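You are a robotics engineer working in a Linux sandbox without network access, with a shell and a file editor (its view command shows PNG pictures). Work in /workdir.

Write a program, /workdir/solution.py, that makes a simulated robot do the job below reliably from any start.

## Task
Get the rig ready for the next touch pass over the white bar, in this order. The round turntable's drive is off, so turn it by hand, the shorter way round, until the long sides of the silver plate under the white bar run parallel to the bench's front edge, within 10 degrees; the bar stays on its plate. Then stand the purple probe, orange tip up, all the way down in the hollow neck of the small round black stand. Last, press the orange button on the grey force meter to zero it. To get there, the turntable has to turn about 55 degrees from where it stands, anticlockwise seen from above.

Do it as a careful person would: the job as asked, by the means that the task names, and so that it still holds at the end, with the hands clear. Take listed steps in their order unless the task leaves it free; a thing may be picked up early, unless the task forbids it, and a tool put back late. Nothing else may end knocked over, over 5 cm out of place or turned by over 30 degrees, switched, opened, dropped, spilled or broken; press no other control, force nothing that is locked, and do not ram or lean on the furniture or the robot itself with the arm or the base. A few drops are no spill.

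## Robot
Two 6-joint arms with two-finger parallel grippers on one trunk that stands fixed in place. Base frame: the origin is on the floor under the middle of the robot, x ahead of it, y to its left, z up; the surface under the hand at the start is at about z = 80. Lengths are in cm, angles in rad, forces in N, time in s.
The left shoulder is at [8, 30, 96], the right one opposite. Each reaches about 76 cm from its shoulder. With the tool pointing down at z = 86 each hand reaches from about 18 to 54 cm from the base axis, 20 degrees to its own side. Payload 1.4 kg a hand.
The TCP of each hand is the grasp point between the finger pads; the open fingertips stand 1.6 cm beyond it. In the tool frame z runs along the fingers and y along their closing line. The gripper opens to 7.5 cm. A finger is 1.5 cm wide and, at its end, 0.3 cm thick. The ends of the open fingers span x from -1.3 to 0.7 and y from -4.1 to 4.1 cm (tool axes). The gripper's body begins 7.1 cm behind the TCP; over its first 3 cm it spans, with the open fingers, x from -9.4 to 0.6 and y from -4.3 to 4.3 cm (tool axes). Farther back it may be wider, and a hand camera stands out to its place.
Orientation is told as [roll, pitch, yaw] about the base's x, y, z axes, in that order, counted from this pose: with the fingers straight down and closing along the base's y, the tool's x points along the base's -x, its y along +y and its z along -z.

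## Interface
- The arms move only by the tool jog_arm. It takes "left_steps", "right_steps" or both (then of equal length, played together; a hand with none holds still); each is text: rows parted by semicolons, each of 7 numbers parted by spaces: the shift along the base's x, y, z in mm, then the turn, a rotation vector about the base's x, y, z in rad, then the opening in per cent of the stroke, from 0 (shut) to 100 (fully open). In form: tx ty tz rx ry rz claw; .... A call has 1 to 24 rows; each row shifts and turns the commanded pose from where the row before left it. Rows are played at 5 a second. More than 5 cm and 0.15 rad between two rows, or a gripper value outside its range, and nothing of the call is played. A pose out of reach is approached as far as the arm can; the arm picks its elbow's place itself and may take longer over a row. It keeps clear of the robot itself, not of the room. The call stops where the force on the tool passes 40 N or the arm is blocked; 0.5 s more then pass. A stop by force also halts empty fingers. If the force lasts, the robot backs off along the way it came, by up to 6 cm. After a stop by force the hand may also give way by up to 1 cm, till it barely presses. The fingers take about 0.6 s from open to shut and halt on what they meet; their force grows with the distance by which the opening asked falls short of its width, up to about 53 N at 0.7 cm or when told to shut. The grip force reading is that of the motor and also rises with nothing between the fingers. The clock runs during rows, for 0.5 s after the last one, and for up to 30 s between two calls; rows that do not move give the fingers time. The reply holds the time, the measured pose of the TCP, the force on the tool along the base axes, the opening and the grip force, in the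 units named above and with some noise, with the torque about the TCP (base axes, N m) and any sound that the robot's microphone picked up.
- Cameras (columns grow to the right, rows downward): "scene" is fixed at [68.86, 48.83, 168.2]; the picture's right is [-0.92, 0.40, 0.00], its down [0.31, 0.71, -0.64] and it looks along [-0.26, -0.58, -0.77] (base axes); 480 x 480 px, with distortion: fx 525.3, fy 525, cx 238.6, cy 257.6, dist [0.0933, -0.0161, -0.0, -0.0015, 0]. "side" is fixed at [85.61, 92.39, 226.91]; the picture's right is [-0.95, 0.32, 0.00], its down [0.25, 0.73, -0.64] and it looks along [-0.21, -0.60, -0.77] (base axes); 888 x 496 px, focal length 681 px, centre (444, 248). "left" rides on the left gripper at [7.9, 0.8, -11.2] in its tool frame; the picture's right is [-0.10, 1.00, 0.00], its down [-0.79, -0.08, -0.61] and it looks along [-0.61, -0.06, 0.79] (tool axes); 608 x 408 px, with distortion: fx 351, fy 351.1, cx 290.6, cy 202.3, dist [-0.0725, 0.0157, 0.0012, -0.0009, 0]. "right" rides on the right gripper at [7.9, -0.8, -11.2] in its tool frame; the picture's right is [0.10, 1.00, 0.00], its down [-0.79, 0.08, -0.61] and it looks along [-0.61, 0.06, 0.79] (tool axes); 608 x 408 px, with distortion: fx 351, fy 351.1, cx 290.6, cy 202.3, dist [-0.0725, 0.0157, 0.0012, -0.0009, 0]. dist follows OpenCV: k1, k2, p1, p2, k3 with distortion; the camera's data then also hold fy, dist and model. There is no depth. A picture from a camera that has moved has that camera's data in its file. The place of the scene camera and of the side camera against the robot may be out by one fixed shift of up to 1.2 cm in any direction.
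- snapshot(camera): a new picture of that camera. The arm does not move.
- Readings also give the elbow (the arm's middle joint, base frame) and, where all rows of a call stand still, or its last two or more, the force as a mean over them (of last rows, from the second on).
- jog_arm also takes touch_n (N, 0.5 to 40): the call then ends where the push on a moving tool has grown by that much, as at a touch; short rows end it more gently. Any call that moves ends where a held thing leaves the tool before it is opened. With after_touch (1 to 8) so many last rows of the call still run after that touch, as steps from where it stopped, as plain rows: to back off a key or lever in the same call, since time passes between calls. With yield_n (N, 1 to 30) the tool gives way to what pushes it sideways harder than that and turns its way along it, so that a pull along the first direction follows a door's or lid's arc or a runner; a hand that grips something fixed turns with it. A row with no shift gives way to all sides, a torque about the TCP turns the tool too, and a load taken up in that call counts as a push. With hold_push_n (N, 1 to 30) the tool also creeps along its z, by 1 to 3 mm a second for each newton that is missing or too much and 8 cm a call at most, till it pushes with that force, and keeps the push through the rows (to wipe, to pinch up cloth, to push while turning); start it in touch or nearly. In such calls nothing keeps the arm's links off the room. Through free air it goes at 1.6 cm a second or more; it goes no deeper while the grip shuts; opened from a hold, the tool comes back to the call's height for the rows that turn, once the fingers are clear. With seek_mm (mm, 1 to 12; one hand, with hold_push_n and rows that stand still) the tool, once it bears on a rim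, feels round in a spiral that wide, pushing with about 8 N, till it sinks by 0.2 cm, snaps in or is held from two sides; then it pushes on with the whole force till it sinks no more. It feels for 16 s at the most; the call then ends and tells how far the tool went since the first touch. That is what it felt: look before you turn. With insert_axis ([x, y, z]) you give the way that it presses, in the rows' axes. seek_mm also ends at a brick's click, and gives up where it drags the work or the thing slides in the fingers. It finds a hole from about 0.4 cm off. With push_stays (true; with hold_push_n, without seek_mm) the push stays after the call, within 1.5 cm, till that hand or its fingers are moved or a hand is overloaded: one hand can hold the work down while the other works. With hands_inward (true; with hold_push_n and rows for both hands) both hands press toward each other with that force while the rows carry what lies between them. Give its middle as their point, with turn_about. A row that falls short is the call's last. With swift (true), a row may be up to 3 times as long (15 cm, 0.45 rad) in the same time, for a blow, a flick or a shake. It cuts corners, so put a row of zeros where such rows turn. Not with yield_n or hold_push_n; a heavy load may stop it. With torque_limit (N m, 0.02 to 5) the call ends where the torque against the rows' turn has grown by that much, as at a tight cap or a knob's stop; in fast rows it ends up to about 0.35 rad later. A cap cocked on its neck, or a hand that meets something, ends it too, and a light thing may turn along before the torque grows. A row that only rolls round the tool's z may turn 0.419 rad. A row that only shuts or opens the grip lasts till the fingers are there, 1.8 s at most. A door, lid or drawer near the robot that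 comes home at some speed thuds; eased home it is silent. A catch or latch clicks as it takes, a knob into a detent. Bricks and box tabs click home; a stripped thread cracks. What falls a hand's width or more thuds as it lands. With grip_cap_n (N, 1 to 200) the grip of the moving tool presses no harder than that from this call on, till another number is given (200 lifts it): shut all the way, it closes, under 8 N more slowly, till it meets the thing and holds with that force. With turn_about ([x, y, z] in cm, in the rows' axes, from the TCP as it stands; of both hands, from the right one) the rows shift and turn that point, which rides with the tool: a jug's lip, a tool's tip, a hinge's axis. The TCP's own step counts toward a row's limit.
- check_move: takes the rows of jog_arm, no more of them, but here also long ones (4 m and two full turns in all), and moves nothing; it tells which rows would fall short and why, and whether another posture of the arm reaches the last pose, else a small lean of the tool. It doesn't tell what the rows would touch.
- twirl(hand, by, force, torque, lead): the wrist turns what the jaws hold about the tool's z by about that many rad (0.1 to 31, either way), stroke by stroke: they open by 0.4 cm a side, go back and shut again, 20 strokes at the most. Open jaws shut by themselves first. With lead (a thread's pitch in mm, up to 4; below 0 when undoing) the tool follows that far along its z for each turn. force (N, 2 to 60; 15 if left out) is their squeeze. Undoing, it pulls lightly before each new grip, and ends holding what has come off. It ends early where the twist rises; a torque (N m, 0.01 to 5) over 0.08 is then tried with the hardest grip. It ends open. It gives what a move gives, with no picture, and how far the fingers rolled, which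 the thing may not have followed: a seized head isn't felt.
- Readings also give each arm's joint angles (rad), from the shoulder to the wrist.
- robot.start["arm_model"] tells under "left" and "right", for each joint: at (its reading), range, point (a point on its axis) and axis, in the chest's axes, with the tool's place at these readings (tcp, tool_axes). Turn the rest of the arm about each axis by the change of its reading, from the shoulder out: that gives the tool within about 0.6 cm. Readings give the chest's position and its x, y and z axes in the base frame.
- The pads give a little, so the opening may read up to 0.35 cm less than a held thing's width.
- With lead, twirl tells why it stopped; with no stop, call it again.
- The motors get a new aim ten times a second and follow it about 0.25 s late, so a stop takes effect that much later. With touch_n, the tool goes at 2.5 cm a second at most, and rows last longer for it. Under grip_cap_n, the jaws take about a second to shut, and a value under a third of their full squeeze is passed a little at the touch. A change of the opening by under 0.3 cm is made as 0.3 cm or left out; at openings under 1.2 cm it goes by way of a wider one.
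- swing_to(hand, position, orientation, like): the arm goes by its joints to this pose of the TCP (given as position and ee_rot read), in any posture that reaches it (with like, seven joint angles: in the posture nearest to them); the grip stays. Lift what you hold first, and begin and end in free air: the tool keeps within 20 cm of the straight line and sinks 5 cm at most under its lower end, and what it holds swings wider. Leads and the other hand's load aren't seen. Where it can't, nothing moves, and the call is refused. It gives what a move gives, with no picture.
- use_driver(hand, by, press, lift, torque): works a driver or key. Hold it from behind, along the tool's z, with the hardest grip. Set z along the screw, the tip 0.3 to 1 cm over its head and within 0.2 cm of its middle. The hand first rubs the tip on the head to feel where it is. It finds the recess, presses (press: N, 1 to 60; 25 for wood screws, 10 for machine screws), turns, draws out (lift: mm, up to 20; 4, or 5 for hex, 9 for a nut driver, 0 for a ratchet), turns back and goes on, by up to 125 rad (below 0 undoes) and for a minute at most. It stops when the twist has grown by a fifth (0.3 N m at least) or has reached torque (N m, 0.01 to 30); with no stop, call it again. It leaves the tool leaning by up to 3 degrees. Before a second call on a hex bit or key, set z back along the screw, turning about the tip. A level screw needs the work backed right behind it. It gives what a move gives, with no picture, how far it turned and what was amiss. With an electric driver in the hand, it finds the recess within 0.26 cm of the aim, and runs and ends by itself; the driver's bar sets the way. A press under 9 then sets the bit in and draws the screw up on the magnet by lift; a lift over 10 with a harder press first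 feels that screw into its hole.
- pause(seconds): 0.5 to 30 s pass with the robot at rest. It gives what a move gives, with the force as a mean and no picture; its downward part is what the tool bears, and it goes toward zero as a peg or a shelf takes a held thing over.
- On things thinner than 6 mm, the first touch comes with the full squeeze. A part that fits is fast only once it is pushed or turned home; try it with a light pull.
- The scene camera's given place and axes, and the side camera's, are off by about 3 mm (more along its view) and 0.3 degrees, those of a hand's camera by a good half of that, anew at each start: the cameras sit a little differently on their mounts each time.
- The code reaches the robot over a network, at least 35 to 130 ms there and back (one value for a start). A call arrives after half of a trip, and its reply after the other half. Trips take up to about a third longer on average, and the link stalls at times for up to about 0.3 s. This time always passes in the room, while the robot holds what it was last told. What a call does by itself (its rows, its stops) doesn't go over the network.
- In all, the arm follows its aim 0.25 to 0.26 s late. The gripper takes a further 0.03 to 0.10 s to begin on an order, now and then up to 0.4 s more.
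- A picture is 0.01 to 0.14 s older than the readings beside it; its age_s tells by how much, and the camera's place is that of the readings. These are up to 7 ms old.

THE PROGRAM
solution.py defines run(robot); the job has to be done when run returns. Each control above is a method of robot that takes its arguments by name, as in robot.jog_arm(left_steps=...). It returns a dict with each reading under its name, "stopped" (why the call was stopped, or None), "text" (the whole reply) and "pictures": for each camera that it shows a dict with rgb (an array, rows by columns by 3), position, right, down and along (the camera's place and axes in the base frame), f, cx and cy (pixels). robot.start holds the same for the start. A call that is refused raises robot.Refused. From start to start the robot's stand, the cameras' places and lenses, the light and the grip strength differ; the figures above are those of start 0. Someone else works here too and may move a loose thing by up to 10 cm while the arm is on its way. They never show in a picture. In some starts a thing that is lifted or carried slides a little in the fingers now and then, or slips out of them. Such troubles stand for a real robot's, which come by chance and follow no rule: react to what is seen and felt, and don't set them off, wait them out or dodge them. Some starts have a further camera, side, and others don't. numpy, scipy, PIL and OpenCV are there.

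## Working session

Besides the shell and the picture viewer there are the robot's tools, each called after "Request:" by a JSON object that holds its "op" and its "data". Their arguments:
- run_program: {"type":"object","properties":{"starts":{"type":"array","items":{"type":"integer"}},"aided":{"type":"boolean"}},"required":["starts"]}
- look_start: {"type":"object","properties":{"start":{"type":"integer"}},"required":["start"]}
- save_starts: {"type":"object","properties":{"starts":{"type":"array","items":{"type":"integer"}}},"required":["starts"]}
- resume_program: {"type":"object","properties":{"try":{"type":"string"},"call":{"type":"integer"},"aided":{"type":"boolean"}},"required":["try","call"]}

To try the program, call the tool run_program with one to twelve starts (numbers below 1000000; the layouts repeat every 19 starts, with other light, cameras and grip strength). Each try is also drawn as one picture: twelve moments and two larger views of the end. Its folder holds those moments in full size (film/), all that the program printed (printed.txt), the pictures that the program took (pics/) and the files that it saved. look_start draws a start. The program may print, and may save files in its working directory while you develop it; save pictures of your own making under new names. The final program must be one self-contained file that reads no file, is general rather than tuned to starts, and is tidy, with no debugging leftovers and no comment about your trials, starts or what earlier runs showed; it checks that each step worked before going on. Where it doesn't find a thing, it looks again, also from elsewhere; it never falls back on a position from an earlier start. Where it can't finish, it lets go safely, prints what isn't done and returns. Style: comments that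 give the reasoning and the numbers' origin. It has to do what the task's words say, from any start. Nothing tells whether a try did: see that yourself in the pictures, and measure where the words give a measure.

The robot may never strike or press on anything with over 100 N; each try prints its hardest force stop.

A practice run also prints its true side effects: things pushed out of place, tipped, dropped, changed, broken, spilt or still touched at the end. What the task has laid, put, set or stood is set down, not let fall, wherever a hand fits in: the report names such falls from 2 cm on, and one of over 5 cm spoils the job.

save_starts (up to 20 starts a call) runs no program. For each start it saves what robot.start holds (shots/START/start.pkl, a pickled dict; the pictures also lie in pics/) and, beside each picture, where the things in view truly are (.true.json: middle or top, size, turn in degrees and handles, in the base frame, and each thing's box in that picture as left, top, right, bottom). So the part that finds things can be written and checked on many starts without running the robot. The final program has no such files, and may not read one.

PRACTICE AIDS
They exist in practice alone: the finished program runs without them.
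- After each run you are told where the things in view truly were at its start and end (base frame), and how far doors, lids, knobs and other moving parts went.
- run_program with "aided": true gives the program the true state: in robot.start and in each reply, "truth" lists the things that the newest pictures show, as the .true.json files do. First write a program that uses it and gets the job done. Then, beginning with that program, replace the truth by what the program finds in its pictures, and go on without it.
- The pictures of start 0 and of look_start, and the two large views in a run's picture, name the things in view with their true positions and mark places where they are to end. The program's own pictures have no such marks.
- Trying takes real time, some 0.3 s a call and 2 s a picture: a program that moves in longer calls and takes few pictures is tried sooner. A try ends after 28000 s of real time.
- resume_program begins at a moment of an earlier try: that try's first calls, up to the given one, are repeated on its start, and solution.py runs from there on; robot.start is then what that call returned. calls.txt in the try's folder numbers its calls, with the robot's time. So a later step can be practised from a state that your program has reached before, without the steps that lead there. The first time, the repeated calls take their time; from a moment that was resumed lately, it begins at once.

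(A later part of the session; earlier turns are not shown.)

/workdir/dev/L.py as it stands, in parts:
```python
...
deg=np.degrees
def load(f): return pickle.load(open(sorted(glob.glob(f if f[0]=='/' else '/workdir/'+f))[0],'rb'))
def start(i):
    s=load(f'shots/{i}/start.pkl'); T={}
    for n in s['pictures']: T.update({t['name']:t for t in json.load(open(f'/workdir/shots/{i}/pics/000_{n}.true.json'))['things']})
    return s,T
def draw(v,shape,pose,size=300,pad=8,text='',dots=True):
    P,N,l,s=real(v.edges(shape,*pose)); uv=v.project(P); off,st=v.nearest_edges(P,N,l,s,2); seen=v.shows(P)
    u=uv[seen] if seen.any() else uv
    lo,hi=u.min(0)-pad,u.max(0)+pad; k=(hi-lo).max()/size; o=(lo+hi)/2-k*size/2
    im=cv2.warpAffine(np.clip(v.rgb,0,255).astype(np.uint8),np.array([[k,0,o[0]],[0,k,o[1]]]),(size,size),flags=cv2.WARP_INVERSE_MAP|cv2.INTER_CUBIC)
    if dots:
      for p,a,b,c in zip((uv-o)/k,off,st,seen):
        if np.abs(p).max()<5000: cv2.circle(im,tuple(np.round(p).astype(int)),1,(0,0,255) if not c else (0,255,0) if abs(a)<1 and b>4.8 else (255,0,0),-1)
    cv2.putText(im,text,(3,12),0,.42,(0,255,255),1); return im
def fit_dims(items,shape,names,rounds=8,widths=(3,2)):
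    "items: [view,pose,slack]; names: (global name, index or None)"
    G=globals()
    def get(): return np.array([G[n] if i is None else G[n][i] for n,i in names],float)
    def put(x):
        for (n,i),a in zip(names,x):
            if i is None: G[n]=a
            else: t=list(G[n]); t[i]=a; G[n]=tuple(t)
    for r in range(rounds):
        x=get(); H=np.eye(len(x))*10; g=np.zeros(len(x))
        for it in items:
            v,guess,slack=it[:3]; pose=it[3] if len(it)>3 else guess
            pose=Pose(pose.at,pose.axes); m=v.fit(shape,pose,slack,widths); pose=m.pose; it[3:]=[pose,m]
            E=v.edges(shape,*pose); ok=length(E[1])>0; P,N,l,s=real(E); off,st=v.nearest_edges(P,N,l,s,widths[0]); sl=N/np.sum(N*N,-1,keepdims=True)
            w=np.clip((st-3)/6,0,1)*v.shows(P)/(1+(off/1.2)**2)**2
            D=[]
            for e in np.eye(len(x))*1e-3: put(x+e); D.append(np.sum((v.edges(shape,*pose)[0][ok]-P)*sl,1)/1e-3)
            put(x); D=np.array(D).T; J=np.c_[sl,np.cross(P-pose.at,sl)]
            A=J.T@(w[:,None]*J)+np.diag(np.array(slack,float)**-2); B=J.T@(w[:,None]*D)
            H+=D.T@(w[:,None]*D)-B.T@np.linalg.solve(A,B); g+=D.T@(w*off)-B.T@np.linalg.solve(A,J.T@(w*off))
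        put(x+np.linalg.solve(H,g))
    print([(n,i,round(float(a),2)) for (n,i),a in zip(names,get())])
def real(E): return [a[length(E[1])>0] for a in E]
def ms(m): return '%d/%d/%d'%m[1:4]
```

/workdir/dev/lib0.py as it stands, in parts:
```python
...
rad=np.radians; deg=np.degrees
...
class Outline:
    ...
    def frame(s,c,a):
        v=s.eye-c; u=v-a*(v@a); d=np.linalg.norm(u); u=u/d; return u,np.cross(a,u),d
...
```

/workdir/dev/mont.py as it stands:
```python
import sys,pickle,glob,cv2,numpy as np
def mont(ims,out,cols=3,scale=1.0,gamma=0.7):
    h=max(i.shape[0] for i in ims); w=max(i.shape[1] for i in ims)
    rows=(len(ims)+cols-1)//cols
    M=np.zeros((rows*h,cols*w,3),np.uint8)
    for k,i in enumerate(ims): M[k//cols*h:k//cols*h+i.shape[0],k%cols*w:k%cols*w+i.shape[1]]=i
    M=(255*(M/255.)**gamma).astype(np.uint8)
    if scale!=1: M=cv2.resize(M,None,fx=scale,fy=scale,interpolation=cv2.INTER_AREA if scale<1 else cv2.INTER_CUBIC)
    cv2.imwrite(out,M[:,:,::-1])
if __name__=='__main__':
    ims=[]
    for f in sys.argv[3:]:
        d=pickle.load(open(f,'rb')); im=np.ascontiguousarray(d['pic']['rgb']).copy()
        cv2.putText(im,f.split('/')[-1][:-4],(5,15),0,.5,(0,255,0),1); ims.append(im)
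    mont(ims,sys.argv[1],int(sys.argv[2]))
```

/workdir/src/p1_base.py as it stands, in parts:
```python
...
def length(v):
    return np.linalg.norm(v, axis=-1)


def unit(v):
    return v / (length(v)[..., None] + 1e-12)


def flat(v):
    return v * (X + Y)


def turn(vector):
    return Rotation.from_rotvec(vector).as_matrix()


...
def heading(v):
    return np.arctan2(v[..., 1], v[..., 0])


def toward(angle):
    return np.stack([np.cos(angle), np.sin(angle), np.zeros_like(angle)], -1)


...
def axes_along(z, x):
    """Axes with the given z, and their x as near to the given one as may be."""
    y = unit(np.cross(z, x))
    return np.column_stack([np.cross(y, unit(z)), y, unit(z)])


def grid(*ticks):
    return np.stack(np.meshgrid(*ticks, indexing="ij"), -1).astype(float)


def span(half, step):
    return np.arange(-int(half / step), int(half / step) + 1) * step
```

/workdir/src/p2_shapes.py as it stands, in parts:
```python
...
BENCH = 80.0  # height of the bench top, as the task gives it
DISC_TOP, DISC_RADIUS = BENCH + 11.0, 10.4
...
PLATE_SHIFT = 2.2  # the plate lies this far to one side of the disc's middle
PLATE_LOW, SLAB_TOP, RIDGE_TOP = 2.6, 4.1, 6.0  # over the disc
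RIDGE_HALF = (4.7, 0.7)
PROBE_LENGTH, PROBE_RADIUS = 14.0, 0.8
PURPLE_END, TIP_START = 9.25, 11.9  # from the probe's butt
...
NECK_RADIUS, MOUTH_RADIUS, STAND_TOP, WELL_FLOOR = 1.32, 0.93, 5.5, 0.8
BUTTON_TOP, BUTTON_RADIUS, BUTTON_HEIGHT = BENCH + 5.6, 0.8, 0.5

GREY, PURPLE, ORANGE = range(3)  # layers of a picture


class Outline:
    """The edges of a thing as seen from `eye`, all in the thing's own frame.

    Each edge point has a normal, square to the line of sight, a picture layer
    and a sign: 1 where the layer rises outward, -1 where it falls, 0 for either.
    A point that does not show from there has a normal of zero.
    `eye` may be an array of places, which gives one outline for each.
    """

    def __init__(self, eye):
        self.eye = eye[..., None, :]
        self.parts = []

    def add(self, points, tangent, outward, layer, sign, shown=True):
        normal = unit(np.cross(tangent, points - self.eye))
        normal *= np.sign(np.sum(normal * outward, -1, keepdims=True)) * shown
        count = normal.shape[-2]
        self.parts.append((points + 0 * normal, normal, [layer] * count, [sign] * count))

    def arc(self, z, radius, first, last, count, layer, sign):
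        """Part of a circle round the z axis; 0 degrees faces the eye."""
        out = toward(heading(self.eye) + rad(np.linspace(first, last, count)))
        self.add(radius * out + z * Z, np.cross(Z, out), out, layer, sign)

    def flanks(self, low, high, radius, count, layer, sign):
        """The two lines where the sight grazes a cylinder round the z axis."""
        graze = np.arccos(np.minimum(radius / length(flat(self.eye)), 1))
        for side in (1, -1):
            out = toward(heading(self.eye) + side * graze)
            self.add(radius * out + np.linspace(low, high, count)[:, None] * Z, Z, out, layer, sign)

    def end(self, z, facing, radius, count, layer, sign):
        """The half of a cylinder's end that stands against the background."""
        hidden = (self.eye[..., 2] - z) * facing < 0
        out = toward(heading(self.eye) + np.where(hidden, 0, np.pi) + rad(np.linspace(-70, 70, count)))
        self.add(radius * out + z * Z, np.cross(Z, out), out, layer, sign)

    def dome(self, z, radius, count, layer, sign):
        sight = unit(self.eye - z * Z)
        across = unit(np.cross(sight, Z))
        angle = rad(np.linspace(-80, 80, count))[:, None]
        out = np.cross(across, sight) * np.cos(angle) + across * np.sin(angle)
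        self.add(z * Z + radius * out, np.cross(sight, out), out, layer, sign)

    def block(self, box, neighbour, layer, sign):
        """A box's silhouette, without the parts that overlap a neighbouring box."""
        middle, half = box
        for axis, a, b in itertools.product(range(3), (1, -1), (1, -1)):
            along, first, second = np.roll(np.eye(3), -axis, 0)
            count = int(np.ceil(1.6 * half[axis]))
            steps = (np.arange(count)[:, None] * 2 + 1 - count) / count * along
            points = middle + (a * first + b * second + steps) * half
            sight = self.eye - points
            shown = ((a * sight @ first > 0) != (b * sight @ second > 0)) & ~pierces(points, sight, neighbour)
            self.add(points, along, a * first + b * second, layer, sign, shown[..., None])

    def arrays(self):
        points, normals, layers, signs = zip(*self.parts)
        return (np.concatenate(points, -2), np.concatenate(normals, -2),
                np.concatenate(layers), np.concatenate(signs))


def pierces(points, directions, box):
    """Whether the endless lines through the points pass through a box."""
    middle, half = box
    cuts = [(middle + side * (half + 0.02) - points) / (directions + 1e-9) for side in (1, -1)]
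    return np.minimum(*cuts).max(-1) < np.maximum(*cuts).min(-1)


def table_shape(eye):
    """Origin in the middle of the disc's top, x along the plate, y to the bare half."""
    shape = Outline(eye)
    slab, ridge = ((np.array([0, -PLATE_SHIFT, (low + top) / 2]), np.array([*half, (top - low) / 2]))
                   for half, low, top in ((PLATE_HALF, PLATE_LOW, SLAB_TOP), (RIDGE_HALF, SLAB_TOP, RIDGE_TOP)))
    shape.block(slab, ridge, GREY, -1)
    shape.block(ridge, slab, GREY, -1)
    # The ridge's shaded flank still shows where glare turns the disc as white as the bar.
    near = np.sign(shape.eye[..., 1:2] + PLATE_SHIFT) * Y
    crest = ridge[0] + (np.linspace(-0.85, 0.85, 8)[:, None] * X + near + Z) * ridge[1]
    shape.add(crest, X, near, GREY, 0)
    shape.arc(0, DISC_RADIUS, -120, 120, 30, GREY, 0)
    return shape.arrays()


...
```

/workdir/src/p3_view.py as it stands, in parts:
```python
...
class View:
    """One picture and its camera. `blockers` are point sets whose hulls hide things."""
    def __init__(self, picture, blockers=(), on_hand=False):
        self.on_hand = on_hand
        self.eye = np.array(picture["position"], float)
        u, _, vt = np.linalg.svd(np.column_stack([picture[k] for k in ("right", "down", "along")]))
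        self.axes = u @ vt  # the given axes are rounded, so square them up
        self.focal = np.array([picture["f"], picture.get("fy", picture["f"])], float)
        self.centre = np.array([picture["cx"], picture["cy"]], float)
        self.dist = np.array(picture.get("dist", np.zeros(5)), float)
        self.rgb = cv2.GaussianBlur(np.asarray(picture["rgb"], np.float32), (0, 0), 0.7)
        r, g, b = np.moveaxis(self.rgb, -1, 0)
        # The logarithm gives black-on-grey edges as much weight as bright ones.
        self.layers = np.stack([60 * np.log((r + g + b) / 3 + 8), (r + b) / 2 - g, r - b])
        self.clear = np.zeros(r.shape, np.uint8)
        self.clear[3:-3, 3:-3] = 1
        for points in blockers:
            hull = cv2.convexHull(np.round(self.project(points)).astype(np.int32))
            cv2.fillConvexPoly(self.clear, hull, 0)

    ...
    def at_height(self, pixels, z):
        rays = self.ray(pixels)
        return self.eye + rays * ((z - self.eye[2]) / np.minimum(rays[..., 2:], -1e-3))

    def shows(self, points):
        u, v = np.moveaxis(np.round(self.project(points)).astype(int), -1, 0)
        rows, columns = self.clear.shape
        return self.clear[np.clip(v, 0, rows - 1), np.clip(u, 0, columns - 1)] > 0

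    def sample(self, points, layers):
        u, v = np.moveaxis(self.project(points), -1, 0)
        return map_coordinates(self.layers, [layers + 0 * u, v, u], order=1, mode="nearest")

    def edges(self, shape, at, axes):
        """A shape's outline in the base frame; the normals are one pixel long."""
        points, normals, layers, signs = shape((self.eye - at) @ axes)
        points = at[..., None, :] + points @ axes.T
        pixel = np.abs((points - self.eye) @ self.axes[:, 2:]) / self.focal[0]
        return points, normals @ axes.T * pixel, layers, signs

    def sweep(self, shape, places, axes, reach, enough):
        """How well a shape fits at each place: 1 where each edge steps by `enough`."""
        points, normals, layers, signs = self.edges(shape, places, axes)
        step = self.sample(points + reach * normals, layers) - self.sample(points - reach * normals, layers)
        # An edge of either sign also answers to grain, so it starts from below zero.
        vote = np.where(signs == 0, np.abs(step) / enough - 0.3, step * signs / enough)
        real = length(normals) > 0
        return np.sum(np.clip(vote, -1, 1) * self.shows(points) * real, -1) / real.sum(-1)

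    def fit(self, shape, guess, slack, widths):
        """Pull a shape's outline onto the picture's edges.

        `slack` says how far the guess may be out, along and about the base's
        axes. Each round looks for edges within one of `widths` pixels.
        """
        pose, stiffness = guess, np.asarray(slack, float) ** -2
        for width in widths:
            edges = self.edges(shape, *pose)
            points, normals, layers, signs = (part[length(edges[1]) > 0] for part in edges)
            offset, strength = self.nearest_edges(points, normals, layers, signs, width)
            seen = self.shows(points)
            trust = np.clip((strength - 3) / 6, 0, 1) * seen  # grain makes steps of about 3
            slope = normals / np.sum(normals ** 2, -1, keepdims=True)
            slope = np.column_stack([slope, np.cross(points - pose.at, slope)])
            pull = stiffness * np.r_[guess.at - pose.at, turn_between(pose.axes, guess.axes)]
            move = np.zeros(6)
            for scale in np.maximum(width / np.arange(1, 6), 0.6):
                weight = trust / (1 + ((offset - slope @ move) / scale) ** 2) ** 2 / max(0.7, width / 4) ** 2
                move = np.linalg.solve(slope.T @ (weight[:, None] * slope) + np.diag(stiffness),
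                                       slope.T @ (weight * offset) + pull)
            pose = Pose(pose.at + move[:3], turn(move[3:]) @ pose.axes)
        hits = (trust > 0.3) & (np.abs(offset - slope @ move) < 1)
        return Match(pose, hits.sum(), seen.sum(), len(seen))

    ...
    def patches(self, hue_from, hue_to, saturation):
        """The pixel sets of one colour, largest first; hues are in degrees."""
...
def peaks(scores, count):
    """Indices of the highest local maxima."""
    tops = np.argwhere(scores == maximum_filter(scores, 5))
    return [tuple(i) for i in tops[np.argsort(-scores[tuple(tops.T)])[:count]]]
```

View /workdir/v/a.png

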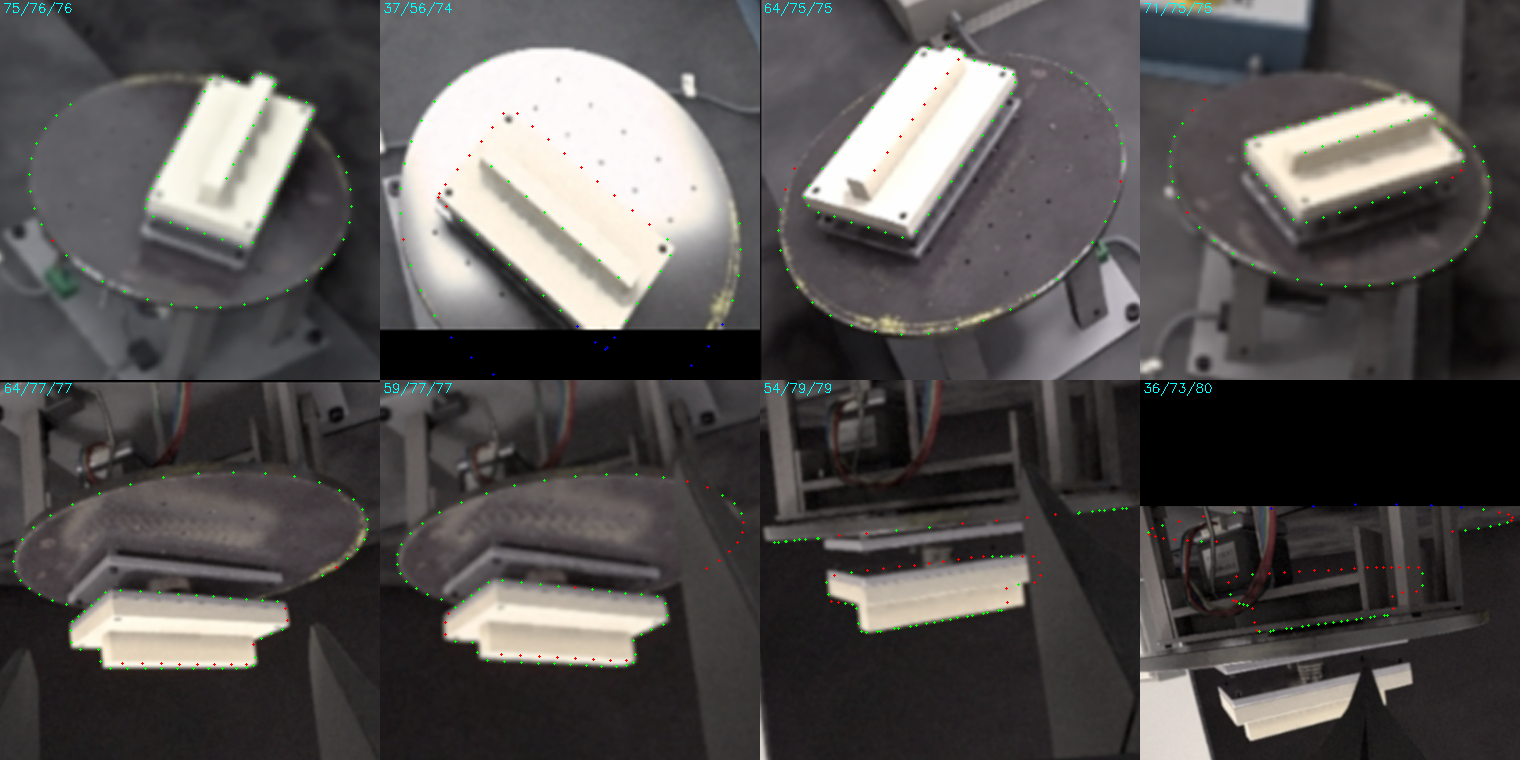

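```bash
cd /workdir/src && python - <<'E'
s=open('p2_shapes.py').read()
s=s.replace('2.6, 4.1, 6.0','2.5, 4.1, 5.95').replace('RIDGE_HALF = (4.7, 0.7)','RIDGE_HALF = (5.2, 0.7)')
open('p2_shapes.py','w').write(s)
s=open('p3_view.py').read()
a=s.index('    def sweep'); b=s.index('            edges = self.edges')
s=s[:a]+'''    def pixel(self, at):
        """The size in cm of a pixel at that place."""
        return length(at - self.eye) / self.focal[0]

    def sweep(self, shape, places, axes, reach, enough):
        """How well a shape fits at each place: 1 where each edge steps by `enough`.

        The picture is read `reach` cm to either side of each edge.
        """
        scores = np.zeros(places.shape[:-1])
        # An outline hardly changes within a few degrees of view, so share it.
        cell = 0.25 * length(places - self.eye).min()
        cells = np.round(places / cell) @ [1e4, 1e2, 1]
        for index in np.unique(cells):
            group = places[cells == index]
            anchor = group.mean(0)
            points, normals, layers, signs = self.edges(shape, Pose(anchor, axes))
            points = points + (group - anchor)[:, None]
            normals = normals * max(1.3, reach / self.pixel(anchor))
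            step = self.sample(points + normals, layers) - self.sample(points - normals, layers)
            # An edge of either sign also answers to grain, so it starts from below zero.
            vote = np.where(signs == 0, np.abs(step) / enough - 0.3, step * signs / enough)
            scores[cells == index] = np.mean(np.clip(vote, -1, 1) * self.shows(points), -1)
        return scores

    def fit(self, shape, guess, slack, reach):
        """Pull a shape's outline onto the picture's edges.

        `slack` says how far the guess may be out, along and about the base's
        axes. Edges are sought within `reach` cm at first, then ever nearer.
        """
        pose, stiffness = guess, np.asarray(slack, float) ** -2
        for width in np.geomspace(np.clip(reach / self.pixel(guess.at), 3, 20), 2.5, 7):
'''+s[b:]
s=s.replace('''            edges = self.edges(shape, *pose)
            points, normals, layers, signs = (part[length(edges[1]) > 0] for part in edges)
''','''            points, normals, layers, signs = self.edges(shape, pose)
''')
a=s.index('    def edges'); b=s.index('    def pixel')
s=s[:a]+'''    def edges(self, shape, pose):
        """A shape's outline in the base frame; the normals are one pixel long."""
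        points, normals, layers, signs = shape((self.eye - pose.at) @ pose.axes)
        points = pose.at + points @ pose.axes.T
        pixel = np.maximum((points - self.eye) @ self.axes[:, 2:], 1) / self.focal[0]
        return points, normals @ pose.axes.T * pixel, layers, signs

'''+s[b:]
open('p3_view.py','w').write(s)

s=open('p2_shapes.py').read()
a=s.index('class Outline'); b=s.index('def pierces')
s=s[:a]+'''class Outline:
    """The edges of a thing as seen from `eye`, all in the thing's own frame.

    Each edge point has a normal, square to the line of sight, a picture layer
    and a sign: 1 where the layer rises outward, -1 where it falls, 0 for either.
    """

    def __init__(self, eye):
        self.eye = eye
        self.parts = []

    def add(self, points, tangent, outward, layer, sign):
        normals = unit(np.cross(tangent, points - self.eye))
        normals *= np.where(np.sum(normals * outward, -1, keepdims=True) < 0, -1, 1)
        self.parts.append((points, normals, np.full(len(points), layer), np.full(len(points), sign)))

    def arc(self, z, radius, first, last, count, layer, sign):
        """Part of a circle round the z axis; 0 degrees faces the eye."""
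        out = toward(heading(self.eye) + rad(np.linspace(first, last, count)))
        self.add(radius * out + z * Z, np.cross(Z, out), out, layer, sign)

    def flanks(self, low, high, radius, count, layer, sign):
        """The two lines where the sight grazes a cylinder round the z axis."""
        graze = np.arccos(radius / max(length(flat(self.eye)), radius))
        for side in (1, -1):
            out = toward(heading(self.eye) + side * graze)
            self.add(radius * out + np.linspace(low, high, count)[:, None] * Z, Z, out, layer, sign)

    def end(self, z, facing, radius, count, layer, sign):
        """The half of a cylinder's end that stands against the background."""
        middle = 180 if (self.eye[2] - z) * facing > 0 else 0
        self.arc(z, radius, middle - 70, middle + 70, count, layer, sign)

    def dome(self, z, radius, count, layer, sign):
        sight = unit(self.eye - z * Z)
        across = unit(np.cross(sight, Z))
        angle = rad(np.linspace(-80, 80, count))[:, None]
        out = np.cross(across, sight) * np.cos(angle) + across * np.sin(angle)
        self.add(z * Z + radius * out, np.cross(sight, out), out, layer, sign)

    def block(self, box, neighbour, layer, sign):
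        """A box's silhouette, without the parts that overlap a neighbouring box."""
        middle, half = box
        for axis, a, b in itertools.product(range(3), (1, -1), (1, -1)):
            along, first, second = np.roll(np.eye(3), -axis, 0) * [[1], [a], [b]]
            edge = middle + (first + second) * half
            if ((self.eye - edge) @ first > 0) != ((self.eye - edge) @ second > 0):
                count = int(np.ceil(1.6 * half[axis]))
                points = edge + ((np.arange(count) * 2 + 1) / count - 1)[:, None] * along * half
                points = points[~pierces(points, self.eye - points, neighbour)]
                self.add(points, along, first + second, layer, sign)

    def arrays(self):
        return [np.concatenate(part) for part in zip(*self.parts)]


'''+s[b:]
s=s.replace("np.sign(shape.eye[..., 1:2] + PLATE_SHIFT) * Y","Y if eye[1] > -PLATE_SHIFT else -Y")
open('p2_shapes.py','w').write(s)
s=open('../dev/L.py').read()
s=s.replace("real(v.edges(shape,*pose))","v.edges(shape,pose)").replace("E=v.edges(shape,*pose); ok=length(E[1])>0; P,N,l,s=real(E); off","P,N,l,s=v.edges(shape,pose); off").replace("v.edges(shape,*pose)[0][ok]-P","v.edges(shape,pose)[0]-P").replace("m=v.fit(shape,pose,slack,widths)","m=v.fit(shape,pose,slack,.05)")
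open('../dev/L.py','w').write(s)
E
cat > p4_find.py <<'E'
# ---------------------------------------------------------------- finding things

HAND_SLACK = [1.5, 1.5, 1.5, rad(4), rad(4), rad(4)]  # a hand camera is 2 to 6 degrees off
FIXED_SLACK = [1.5, 1.5, 0.5, rad(0.3), rad(0.3), rad(10)]  # a fixed one only 0.3 degrees


def finger_hulls(hand, opening):
    """The two fingers and the gripper's body, as they stand in the hand's own picture."""
    hulls = [grid([-9.4, 1.2], [-5.5, 5.5], [-7.0, -9.5]).reshape(-1, 3)]
    for side in (1, -1):
        hulls.append(np.array([(x, side * (opening / 2 + y), z) for x, z, thick in
                               ((0.75, 1.7, 0.3), (-1.3, 1.7, 0.3), (0.75, -4.5, 2.2), (0.75, -7.1, 2.4), (-9.4, -7.1, 2.4))
                               for y in (-0.05, thick)]))
    return [hand.at + points @ hand.axes.T for points in hulls]


def best_match(view, shape, guesses, reach, slack=None):
    slack = slack or (HAND_SLACK if view.on_hand else FIXED_SLACK)
    matches = [view.fit(shape, guess, slack, reach) for guess in guesses]
    return max(matches, key=lambda match: match.hits, default=None)


def table_match(view, known=None):
    if known is None:
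        # The bar's slab is white, so try only the bright places on the bench.
        slabs = grid(np.arange(45, 100), np.arange(-45, 45), [DISC_TOP])[:, :, 0]
        grey = view.sample(slabs + SLAB_TOP * Z, GREY) * view.shows(slabs + SLAB_TOP * Z)
        bright = grey > grey.max() - 30
        angles = np.arange(0, 2 * np.pi, rad(10))
        scores = np.zeros(bright.shape + angles.shape)
        for i, angle in enumerate(angles):
            axes = turn(angle * Z)
            scores[bright, i] = view.sweep(table_shape, slabs[bright] + PLATE_SHIFT * axes[:, 1], axes, 0.6, 25)
        guesses = [Pose(slabs[i, j] + PLATE_SHIFT * toward(angles[k] + np.pi / 2), turn(angles[k] * Z))
                   for i, j, k in peaks(scores, 6)]
    return best_match(view, table_shape, guesses, 1.0)


def stand_match(view, near=None):
    middle, half = (np.array([48, 0, BENCH]), (25, 55)) if near is None else (near, (13, 13))
    places = middle + grid(span(half[0], 0.35), span(half[1], 0.35), [0])[:, :, 0]
    shown = view.shows(places + STAND_TOP * Z)
    if not shown.any():
        return None
    scores = np.zeros(shown.shape)
    scores[shown] = view.sweep(stand_shape, places[shown], np.eye(3), 0.22, 14)
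    return best_match(view, stand_shape, [Pose(places[i], np.eye(3)) for i in peaks(scores, 5)], 0.5)


def lying_probe_match(view):
    guesses = []
    level = BENCH + PROBE_RADIUS
    tips = [view.at_height(patch.mean(0), level) for patch in view.patches(8, 40, 0.5)]
    for patch in view.patches(255, 325, 0.3)[:3]:
        body = view.at_height(patch, level).mean(0)
        for tip in tips:
            if 4 < length(tip - body) < 14:
                along = unit(tip - body)
                guesses.append(Pose(tip - along * (PROBE_LENGTH + TIP_START) / 2, axes_along(along, Z)))
    return best_match(view, probe_shape, guesses, 0.8)


def button_match(view):
    guesses = []
    marks = [view.at_height(patch.mean(0), BUTTON_TOP) for patch in view.patches(160, 200, 0.3)]
    for patch in view.patches(8, 40, 0.5):
        top = view.at_height(patch.mean(0), BUTTON_TOP - BUTTON_HEIGHT / 2) + BUTTON_HEIGHT / 2 * Z
        if any(3 < length(top - mark) < 6 for mark in marks):
            guesses.append(Pose(top, np.eye(3)))
    return best_match(view, button_shape, guesses, 0.4)


E
cd ../dev && cat > u2.py <<'E'
from L import *
which=sys.argv[1]
f,shape,key={'table':(table_match,table_shape,lambda T:T['turntable']['pivot']),'stand':(stand_match,stand_shape,lambda T:np.array(T['probe stand']['centre'])-2.7*Z),
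 'probe':(lying_probe_match,probe_shape,lambda T:np.array(T['touch probe']['centre'])+6.4*X),'button':(button_match,button_shape,lambda T:T['tare button']['handles'][0])}[which]
ims=[]
for i in range(19):
    s,T=start(i); line='%2d '%i
    for n in ('scene','side'):
        v=View(s['pictures'][n]); t=time.time(); m=f(v); t=time.time()-t; p=np.array(key(T))
        if m is None: line+='%-50s'%'none'; ims.append(draw(v,shape,Pose(p,np.eye(3)),150,dots=False)); continue
        ang=heading(m.pose.axes[:,2 if which=='probe' else 0])
        line+='%-50s'%('%s %s %.1f %.1fs'%(ms(m),np.round(m.pose.at-p,1),deg(ang),t)); 
        ims.append(draw(v,shape,m.pose if length(m.pose.at-p)<3 else Pose(p,np.eye(3)),150,text='%d %s'%(i,n),dots=False))
    print(line)
mont(ims,'/workdir/v/a.png',10,gamma=.7)
E
python u2.py table > /tmp/a.txt & python u2.py probe; python u2.py button; wait; cat /tmp/a.txt;  python u2.py stand
```

```text
 0 38/66/66 [-1.  -0.7 -0.3] -178.7 0.1s             none                                              
 1 50/66/66 [-0.   1.1 -0.1] -178.5 0.1s             none                                              
 2 none                                              none                                              
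 3 37/66/66 [-0.5 -0.2 -0.4] -178.8 0.1s             42/66/66 [ 0.5 -0.3  0. ] -178.1 0.1s             
 4 37/66/66 [-0.4 -0.4 -0.1] -179.1 0.1s             none                                              
 5 50/66/66 [ 0.4  1.7 -0.1] -180.0 0.1s             30/66/66 [0.9 0.1 0. ] -178.4 0.1s                
 6 none                                              45/66/66 [ 0.3  0.7 -0.1] 179.3 0.1s              
 7 51/66/66 [-0.4  0.7 -0. ] 179.2 0.1s              35/66/66 [-0.3  0.4  0. ] -176.1 0.1s             
 8 37/66/66 [ 0.  -0.7 -0.4] -178.5 0.1s             59/66/66 [ 0.6  0.5 -0.4] 179.8 0.1s              
 9 33/66/66 [-0.7  0.2 -0.1] 179.0 0.1s              37/66/66 [ 0.5 -0.1  0. ] -178.5 0.1s             
10 32/66/66 [ 0.5 -0.3 -0.1] -179.3 0.1s             39/66/66 [-0.5  0.5 -0. ] 178.9 0.1s              
11 none                                              33/66/66 [-1.   0.9 -0.1] 178.8 0.1s              
12 37/66/66 [-2.2 -1.  -0.5] -178.8 0.0s             54/66/66 [ 0.1  0.7 -0.3] 179.6 0.1s              
13 46/66/66 [ 2.1 -2.1 -0.1] -179.9 0.1s             none                                              
14 none                                              32/66/66 [-1.8  1.   0. ] 178.8 0.1s              
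15 44/66/66 [-1.1 -0.6 -0.1] -179.6 0.1s             33/66/66 [-0.7  0.8 -0.1] 178.8 0.1s              
16 33/66/66 [-0.1 -0.8  0. ] -178.4 0.1s             42/66/66 [-0.9  0.4  0.1] -179.4 0.1s             
17 52/66/66 [ 0.5  0.4 -0.3] 179.1 0.1s              43/66/66 [ 0.7 -0.2  0.1] -178.2 0.1s             
18 none                                              36/66/66 [-1.2  1.4 -0.4] 178.2 0.1s              
 0 30/30/30 [-0.5 -1.3 -0.1] -0.0 0.1s               30/30/30 [-0.3 -1.3 -0. ] 0.0 0.1s                
 1 30/30/30 [ 0.2  0.2 -0. ] -0.0 0.1s               30/30/30 [-0.4  0.5 -0. ] 0.0 0.1s                
 2 26/30/30 [-0.3 -1.2 -0.1] -0.0 0.0s               30/30/30 [-0.5 -1.  -0. ] -0.0 0.1s               
 3 30/30/30 [ 0.3 -0.8 -0.1] 0.0 0.0s                30/30/30 [ 0.7 -1.2 -0.1] 0.0 0.1s                
 4 24/30/30 [-0.1 -0.9 -0. ] -0.0 0.0s               30/30/30 [ 0.8 -0.6 -0.1] -0.0 0.1s               
 5 none                                              30/30/30 [ 0.8 -0.4 -0. ] 0.0 0.1s                
 6 30/30/30 [-0.  -1.5 -0.1] -0.0 0.0s               30/30/30 [ 0.7  0.3 -0.1] -0.0 0.1s               
 7 30/30/30 [-0.2  0.2 -0.1] -0.0 0.0s               30/30/30 [-0.2 -0.5 -0. ] 0.0 0.1s                
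 8 30/30/30 [ 0.8 -1.4 -0.1] 0.0 0.1s                30/30/30 [ 0.5  0.1 -0. ] -0.0 0.1s               
 9 30/30/30 [-0.3 -0.1 -0.1] -0.0 0.0s               30/30/30 [ 0.7 -0.9 -0.1] -0.0 0.1s               
10 25/30/30 [ 0.3 -0.1 -0.1] 0.0 0.1s                none                                              
11 30/30/30 [-0.7 -0.8 -0.1] -0.0 0.0s               30/30/30 [-0.6  0.7 -0.1] -0.0 0.1s               
12 29/30/30 [-1.  -1.9 -0.1] -0.0 0.1s               30/30/30 [ 0.4  0.3 -0.1] -0.0 0.1s               
13 none                                              25/30/30 [-0.4 -1.8 -0.1] -0.0 0.1s               
14 30/30/30 [-0.4 -0.8 -0.1] -0.0 0.0s               30/30/30 [-0.7  0.6 -0.1] 0.0 0.1s                
15 24/30/30 [-0.9 -1.9 -0. ] -0.0 0.0s               30/30/30 [-0.2  0.2 -0. ] -0.0 0.1s               
16 30/30/30 [ 0.1 -1.4 -0. ] 0.0 0.1s                30/30/30 [-0.2 -0.1 -0.1] 0.0 0.1s                
17 30/30/30 [ 0.6 -0.  -0.1] -0.0 0.1s               26/30/30 [ 0.7 -1.1 -0. ] 0.0 0.1s                
18 18/30/30 [ 0.  -0.7 -0. ] -0.0 0.0s               30/30/30 [-0.3  0.6 -0.1] 0.0 0.1s                
 0 54/61/74 [-0.3 -0.7  0.2] 35.3 2.5s               62/74/74 [-0.1 -0.8  0.2] 34.3 2.9s               
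 1 71/76/76 [0.4 0.2 0. ] 35.0 2.9s                  60/74/74 [-0.2  0.6  0.2] 34.8 2.2s               
 2 52/57/74 [-0.1 -1.  -0.1] 35.2 3.0s               59/76/76 [-0.3 -0.9 -0.1] 35.1 2.6s               
 3 61/74/74 [ 0.4 -0.   0.5] 35.2 3.0s               69/74/74 [ 0.5 -0.3  0.7] 35.3 4.1s               
 4 59/63/76 [-0.  -0.2  0.2] 35.7 3.5s               65/74/74 [ 0.6 -0.1  0.3] 34.9 3.5s               
 5 74/76/76 [0.4 0.8 1. ] 34.4 2.9s                  68/74/74 [ 0.7 -0.1  0.4] 34.8 2.0s               
 6 53/62/74 [ 0.1 -0.8  0.3] 35.0 2.3s               74/76/76 [0.2 0.1 0.8] 34.9 3.7s                  
 7 75/77/77 [-0.3  0.1  0.7] 35.0 1.8s               65/74/74 [-0.3 -0.   0.5] 35.4 2.0s               
 8 47/52/74 [ 0.7 -0.2  0.6] 35.7 2.0s               66/76/76 [ 0.6  0.3 -0. ] 36.0 3.5s               
 9 35/56/74 [-0.   0.3  0.4] 35.2 3.0s               71/74/74 [ 0.3 -0.   1. ] 35.0 2.2s               
10 62/73/76 [ 0.1 -0.9 -0.6] 34.9 2.9s               66/72/72 [0.3 0.5 0.3] 35.1 2.2s                  
11 63/74/75 [-0.4 -0.4  0.1] 34.9 1.6s               36/78/78 [-5.3 24.6  0. ] 90.8 1.7s               
12 64/69/75 [-0.5 -0.4  0.8] 35.2 1.8s               72/76/76 [0.1 0.3 0.4] 34.4 2.7s                  
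13 63/75/75 [ 2.3 -1.2  0.5] 35.8 1.3s               68/76/76 [ 0.  -0.4  0.5] 35.3 1.7s               
14 57/75/75 [-0.4 -1.  -0.5] 35.0 1.8s               26/65/65 [-5.7 30.9 -0.2] -178.7 2.1s             
15 69/76/76 [-0.3 -0.6  0.3] 34.8 1.9s               26/77/77 [-10.9  17.7   0.5] 90.5 2.2s            
16 67/74/74 [-0.  -0.6  0.4] 35.4 1.6s               66/74/74 [ 0.   0.1 -0.1] 34.9 2.2s               
17 75/77/77 [ 0.6 -0.1  0.4] 34.8 1.6s               66/74/74 [ 0.6 -0.3  0.7] 35.8 1.8s               
18 53/57/76 [ 0.1 -0.4 -0. ] 35.7 1.6s               37/75/75 [-0.2  0.5  0.3] 141.9 2.5s              
 0 67/73/73 [-0.6 -0.9  0. ] 0.0 1.4s                62/73/73 [-0.3 -1.   0. ] 0.0 2.7s                Traceback (most recent call last):
  File "/workdir/dev/u2.py", line 9, in <module>
    v=View(s['pictures'][n]); t=time.time(); m=f(v); t=time.time()-t; p=np.array(key(T))
                                                                                 ~~~^^^
  File "/workdir/dev/u2.py", line 3, in <lambda>
    f,shape,key={'table':(table_match,table_shape,lambda T:T['turntable']['pivot']),'stand':(stand_match,stand_shape,lambda T:np.array(T['probe stand']['centre'])-2.7*Z),
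                                                                                                                                       ~^^^^^^^^^^^^^^^
KeyError: 'probe stand'
```

View /workdir/v/a.png

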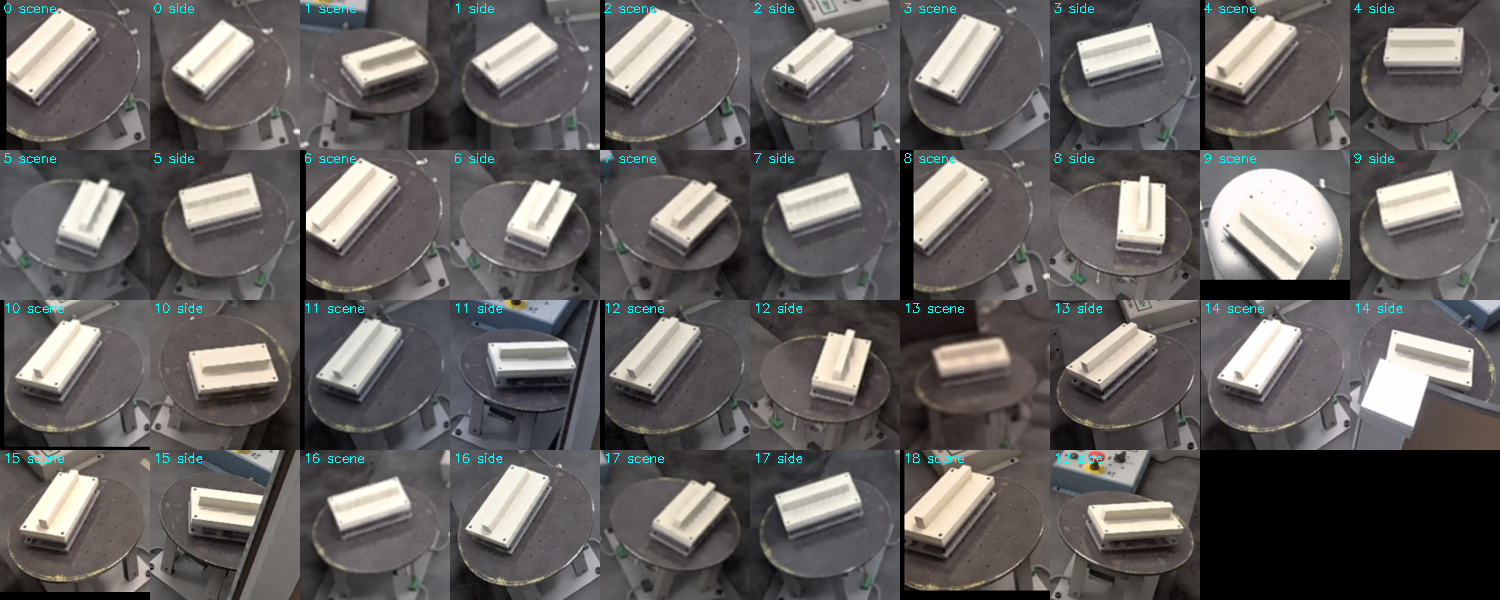

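```bash
cd /workdir/src && python - <<'E'
s=open('p2_shapes.py').read()
s=s.replace("GREY, PURPLE, ORANGE = range(3)","GREY, CREAM, PURPLE, ORANGE = range(4)").replace("shape.block(slab, ridge, GREY","shape.block(slab, ridge, CREAM").replace("shape.block(ridge, slab, GREY","shape.block(ridge, slab, CREAM")
open('p2_shapes.py','w').write(s)
s=open('p3_view.py').read()
s=s.replace('''        self.layers = np.stack([60 * np.log((r + g + b) / 3 + 8), (r + b) / 2 - g, r - b])''','''        grey = 60 * np.log((r + g + b) / 3 + 8)
        self.layers = np.stack([grey, grey + 0.6 * (r - b), (r + b) / 2 - g, r - b])''')
open('p3_view.py','w').write(s)
s=open('p4_find.py').read()
s=s.replace("bright = grey > grey.max() - 30","bright = maximum_filter(grey, 3) > grey.max() - 25")
open('p4_find.py','w').write(s)
s=open('../dev/u2.py').read()
s=s.replace("np.array(T['probe stand']['centre'])-2.7*Z","np.array(T['turntable']['pivot'])+[-30,-10,-11]")
open('../dev/u2.py','w').write(s)
E
cd ../dev; python u2.py table | grep -E '^( 9|11|14|15|18| 8| 0)' ; python u2.py stand
```

```text
 0 54/61/74 [-0.3 -0.7  0.2] 35.3 1.4s               63/74/74 [-0.1 -0.8  0.2] 34.2 1.5s               
 8 46/52/74 [ 0.7 -0.3  0.5] 35.7 1.6s               66/76/76 [ 0.6  0.3 -0. ] 36.1 2.4s               
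 9 46/56/74 [0.  0.3 0.3] 35.2 1.9s                  70/74/74 [ 0.3 -0.   1. ] 35.0 2.3s               
11 64/74/75 [-0.4 -0.4  0.1] 34.9 1.4s               62/74/74 [-0.2  0.7  0.2] 35.1 1.6s               
14 61/75/75 [-0.4 -1.  -0.5] 35.0 2.1s               46/74/74 [-0.3  0.8  0.2] 35.1 2.4s               
15 68/76/76 [-0.3 -0.6  0.3] 34.9 2.0s               45/72/72 [0.4 0.2 0.6] 35.0 2.2s                  
18 54/57/76 [ 0.1 -0.4 -0.1] 35.7 1.2s               68/75/75 [-0.1  0.6  0.3] 35.1 2.3s               
 0 67/73/73 [-0.6 -0.9  0. ] 0.0 1.3s                62/73/73 [-0.3 -1.   0. ] 0.0 1.9s                
 1 57/73/73 [ 0.1  0.4 -0. ] 0.0 1.7s                56/73/73 [-0.3  0.4  0. ] 0.0 1.6s                
 2 67/73/73 [-0.3 -0.8  0. ] -0.0 1.2s               66/73/73 [-0.5 -0.8 -0.1] 0.0 1.8s                
 3 56/73/73 [ 0.1 -0.4 -0. ] 0.0 1.2s                62/73/73 [ 0.5 -0.9  0. ] 0.0 1.6s                
 4 61/73/73 [-0.3 -0.7 -0.1] 0.0 1.2s                63/73/73 [ 0.5 -0.4  0.1] 0.0 1.6s                
 5 60/73/73 [0.5 1.2 0. ] -0.0 1.3s                  63/73/73 [ 0.8 -0.3 -0. ] 0.0 2.3s                
 6 67/73/73 [-0.2 -1.   0.1] 0.0 1.2s                53/73/73 [ 0.4  0.5 -0. ] -0.0 1.2s               
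 7 43/73/73 [-0.3  0.5 -0. ] 0.0 1.2s                62/73/73 [-0.4 -0.4  0. ] -0.0 2.0s               
 8 68/73/73 [ 0.5 -0.8  0.1] 0.0 1.2s                66/73/73 [0.4 0.2 0. ] 0.0 1.2s                   
 9 65/73/73 [-0.4  0.1  0.1] 0.0 1.1s                63/73/73 [ 0.5 -0.5  0. ] 0.0 1.4s                
10 63/73/73 [ 0.3 -0.3 -0.1] 0.0 1.1s                66/73/73 [-0.   0.5 -0. ] 0.0 1.7s                
11 59/73/73 [-0.8 -0.5  0. ] 0.0 1.2s                63/73/73 [-0.8  0.8 -0.1] 0.0 1.6s                
12 61/73/73 [-1.3 -1.1  0.1] 0.0 1.2s                65/73/73 [0.1 0.3 0.1] -0.0 1.3s                  
13 58/73/73 [ 2.4 -2.  -0. ] 0.0 2.9s                67/73/73 [-0.6 -1.   0.1] 0.0 1.1s                
14 68/73/73 [-0.4 -0.7 -0.1] 0.0 1.1s                64/73/73 [-0.8  0.8  0.1] 0.0 1.3s                
15 67/73/73 [-0.9 -0.9  0.1] 0.0 1.1s                69/73/73 [-0.3  0.5  0.2] -0.0 1.3s               
16 39/73/73 [ 13.5 -47.4  -0. ] -0.0 1.7s            66/73/73 [-0.3  0.2 -0. ] 0.0 1.2s                
17 33/73/73 [ 0.5  0.3 -0.2] -0.0 1.2s               63/73/73 [ 0.6 -0.7  0. ] 0.0 1.7s                
18 67/73/73 [-0.3 -0.7 -0. ] 0.0 1.1s                65/73/73 [-0.7  0.9 -0.2] -0.0 1.2s               
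```

View /workdir/v/a.png

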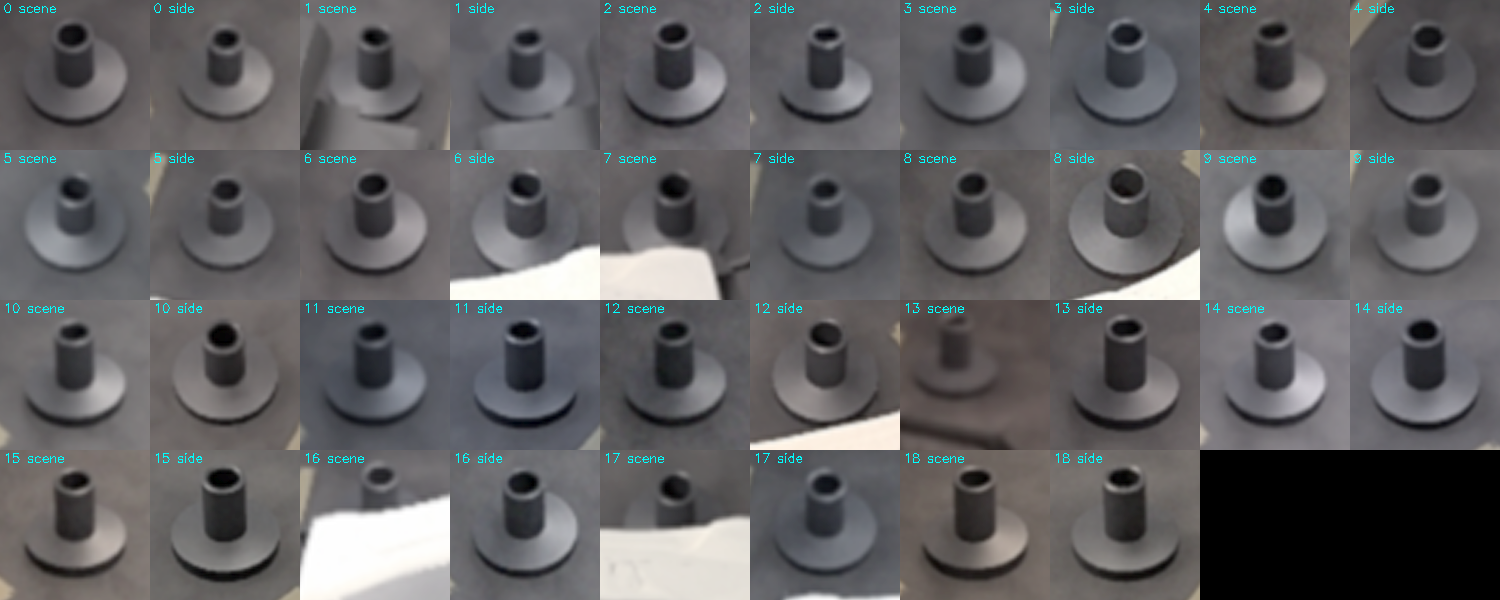

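```bash
cd /workdir/dev && ls ../runs/006_start0/*.pkl ../runs/009_start0/*.pkl | xargs -n1 basename | tr '\n' ' ' && cat > u3.py <<'E'
from L import *
DOWN=np.diag([-1.,1,-1]); ims=[]
for f in ['006_start0/s009*','006_start0/s015*','006_start0/s012*','009_start0/s000*','004_start0/s014*','007_start0/s000*']:
    d=load('runs/'+f); h=d['cam']; r=d['read']
    hand=Pose(np.array(r[h+'_position']),Rotation.from_euler('xyz',r[h+'_ee_rot']).as_matrix()@DOWN)
    v=View(d['pic'],finger_hulls(hand,r[h+'_width']+(.14 if 1<r[h+'_width']<2 else 0)),True); im=np.array(d['pic']['rgb'])
    cs,_=cv2.findContours(v.clear,cv2.RETR_LIST,cv2.CHAIN_APPROX_NONE); cv2.drawContours(im,cs,-1,(0,160,0),1); ims.append(im)
mont(ims,'/workdir/v/a.png',3,gamma=.6)
E
python u3.py
```

```text
s000_left_above.pkl s001_scene_touch.pkl s002_left_dragged.pkl s003_scene_turned.pkl s004_right_pre.pkl s005_right_touch.pkl s006_scene_touch.pkl s007_right_shut.pkl s008_right_up.pkl s009_right_over.pkl s010_scene_over.pkl s011_right_side.pkl s012_right_side.pkl s013_right_side.pkl s014_right_side.pkl s015_right_low.pkl s000_scene_over.pkl s001_right_rim.pkl s002_right_in.pkl s003_right_down.pkl s004_scene_down.pkl s005_right_open.pkl s006_right_back.pkl s007_right_back2.pkl s008_right_btn.pkl s009_right_pressed.pkl s010_right_after.pkl Traceback (most recent call last):
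  File "/workdir/dev/u3.py", line 5, in <module>
    hand=Pose(np.array(r[h+'_position']),Rotation.from_euler('xyz',r[h+'_ee_rot']).as_matrix()@DOWN)
                       ~^^^^^^^^^^^^^^^
KeyError: 'scene_position'
```

View /workdir/v/a.png

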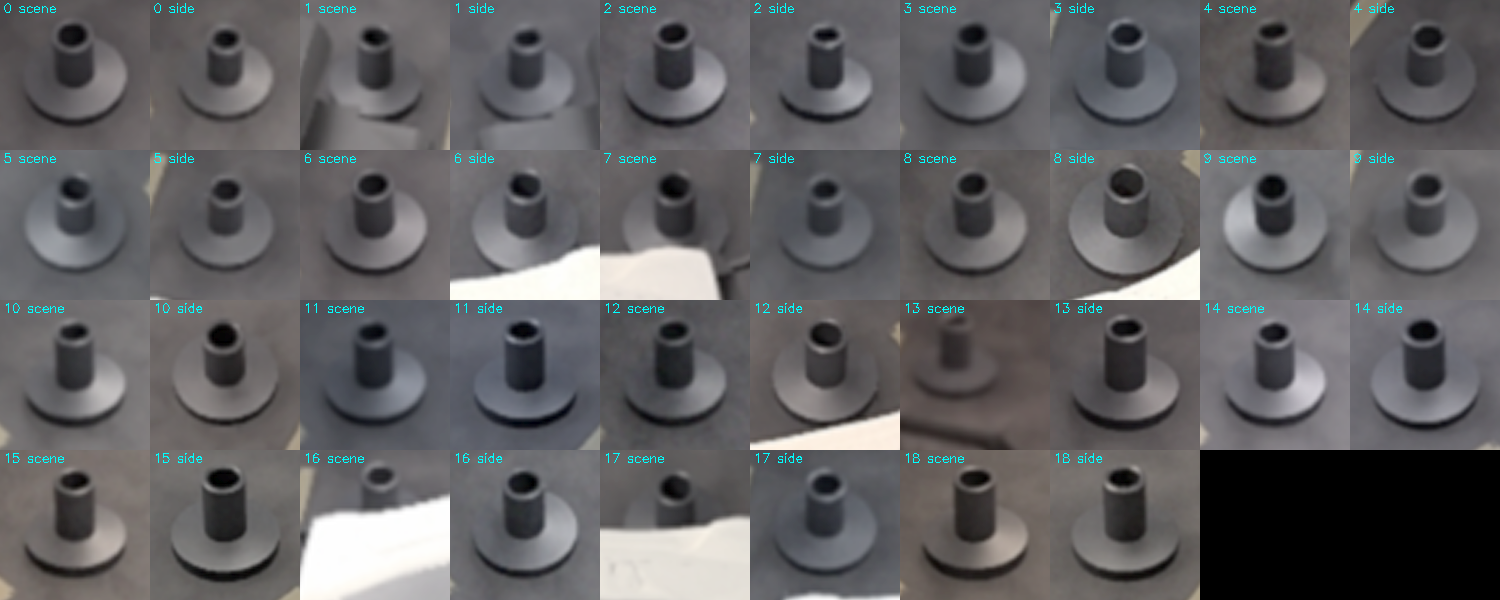

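```bash
cd /workdir/dev && sed -i 's#009_start0/s000#009_start0/s001#' u3.py && python u3.py && echo ok
```

```text
ok
```

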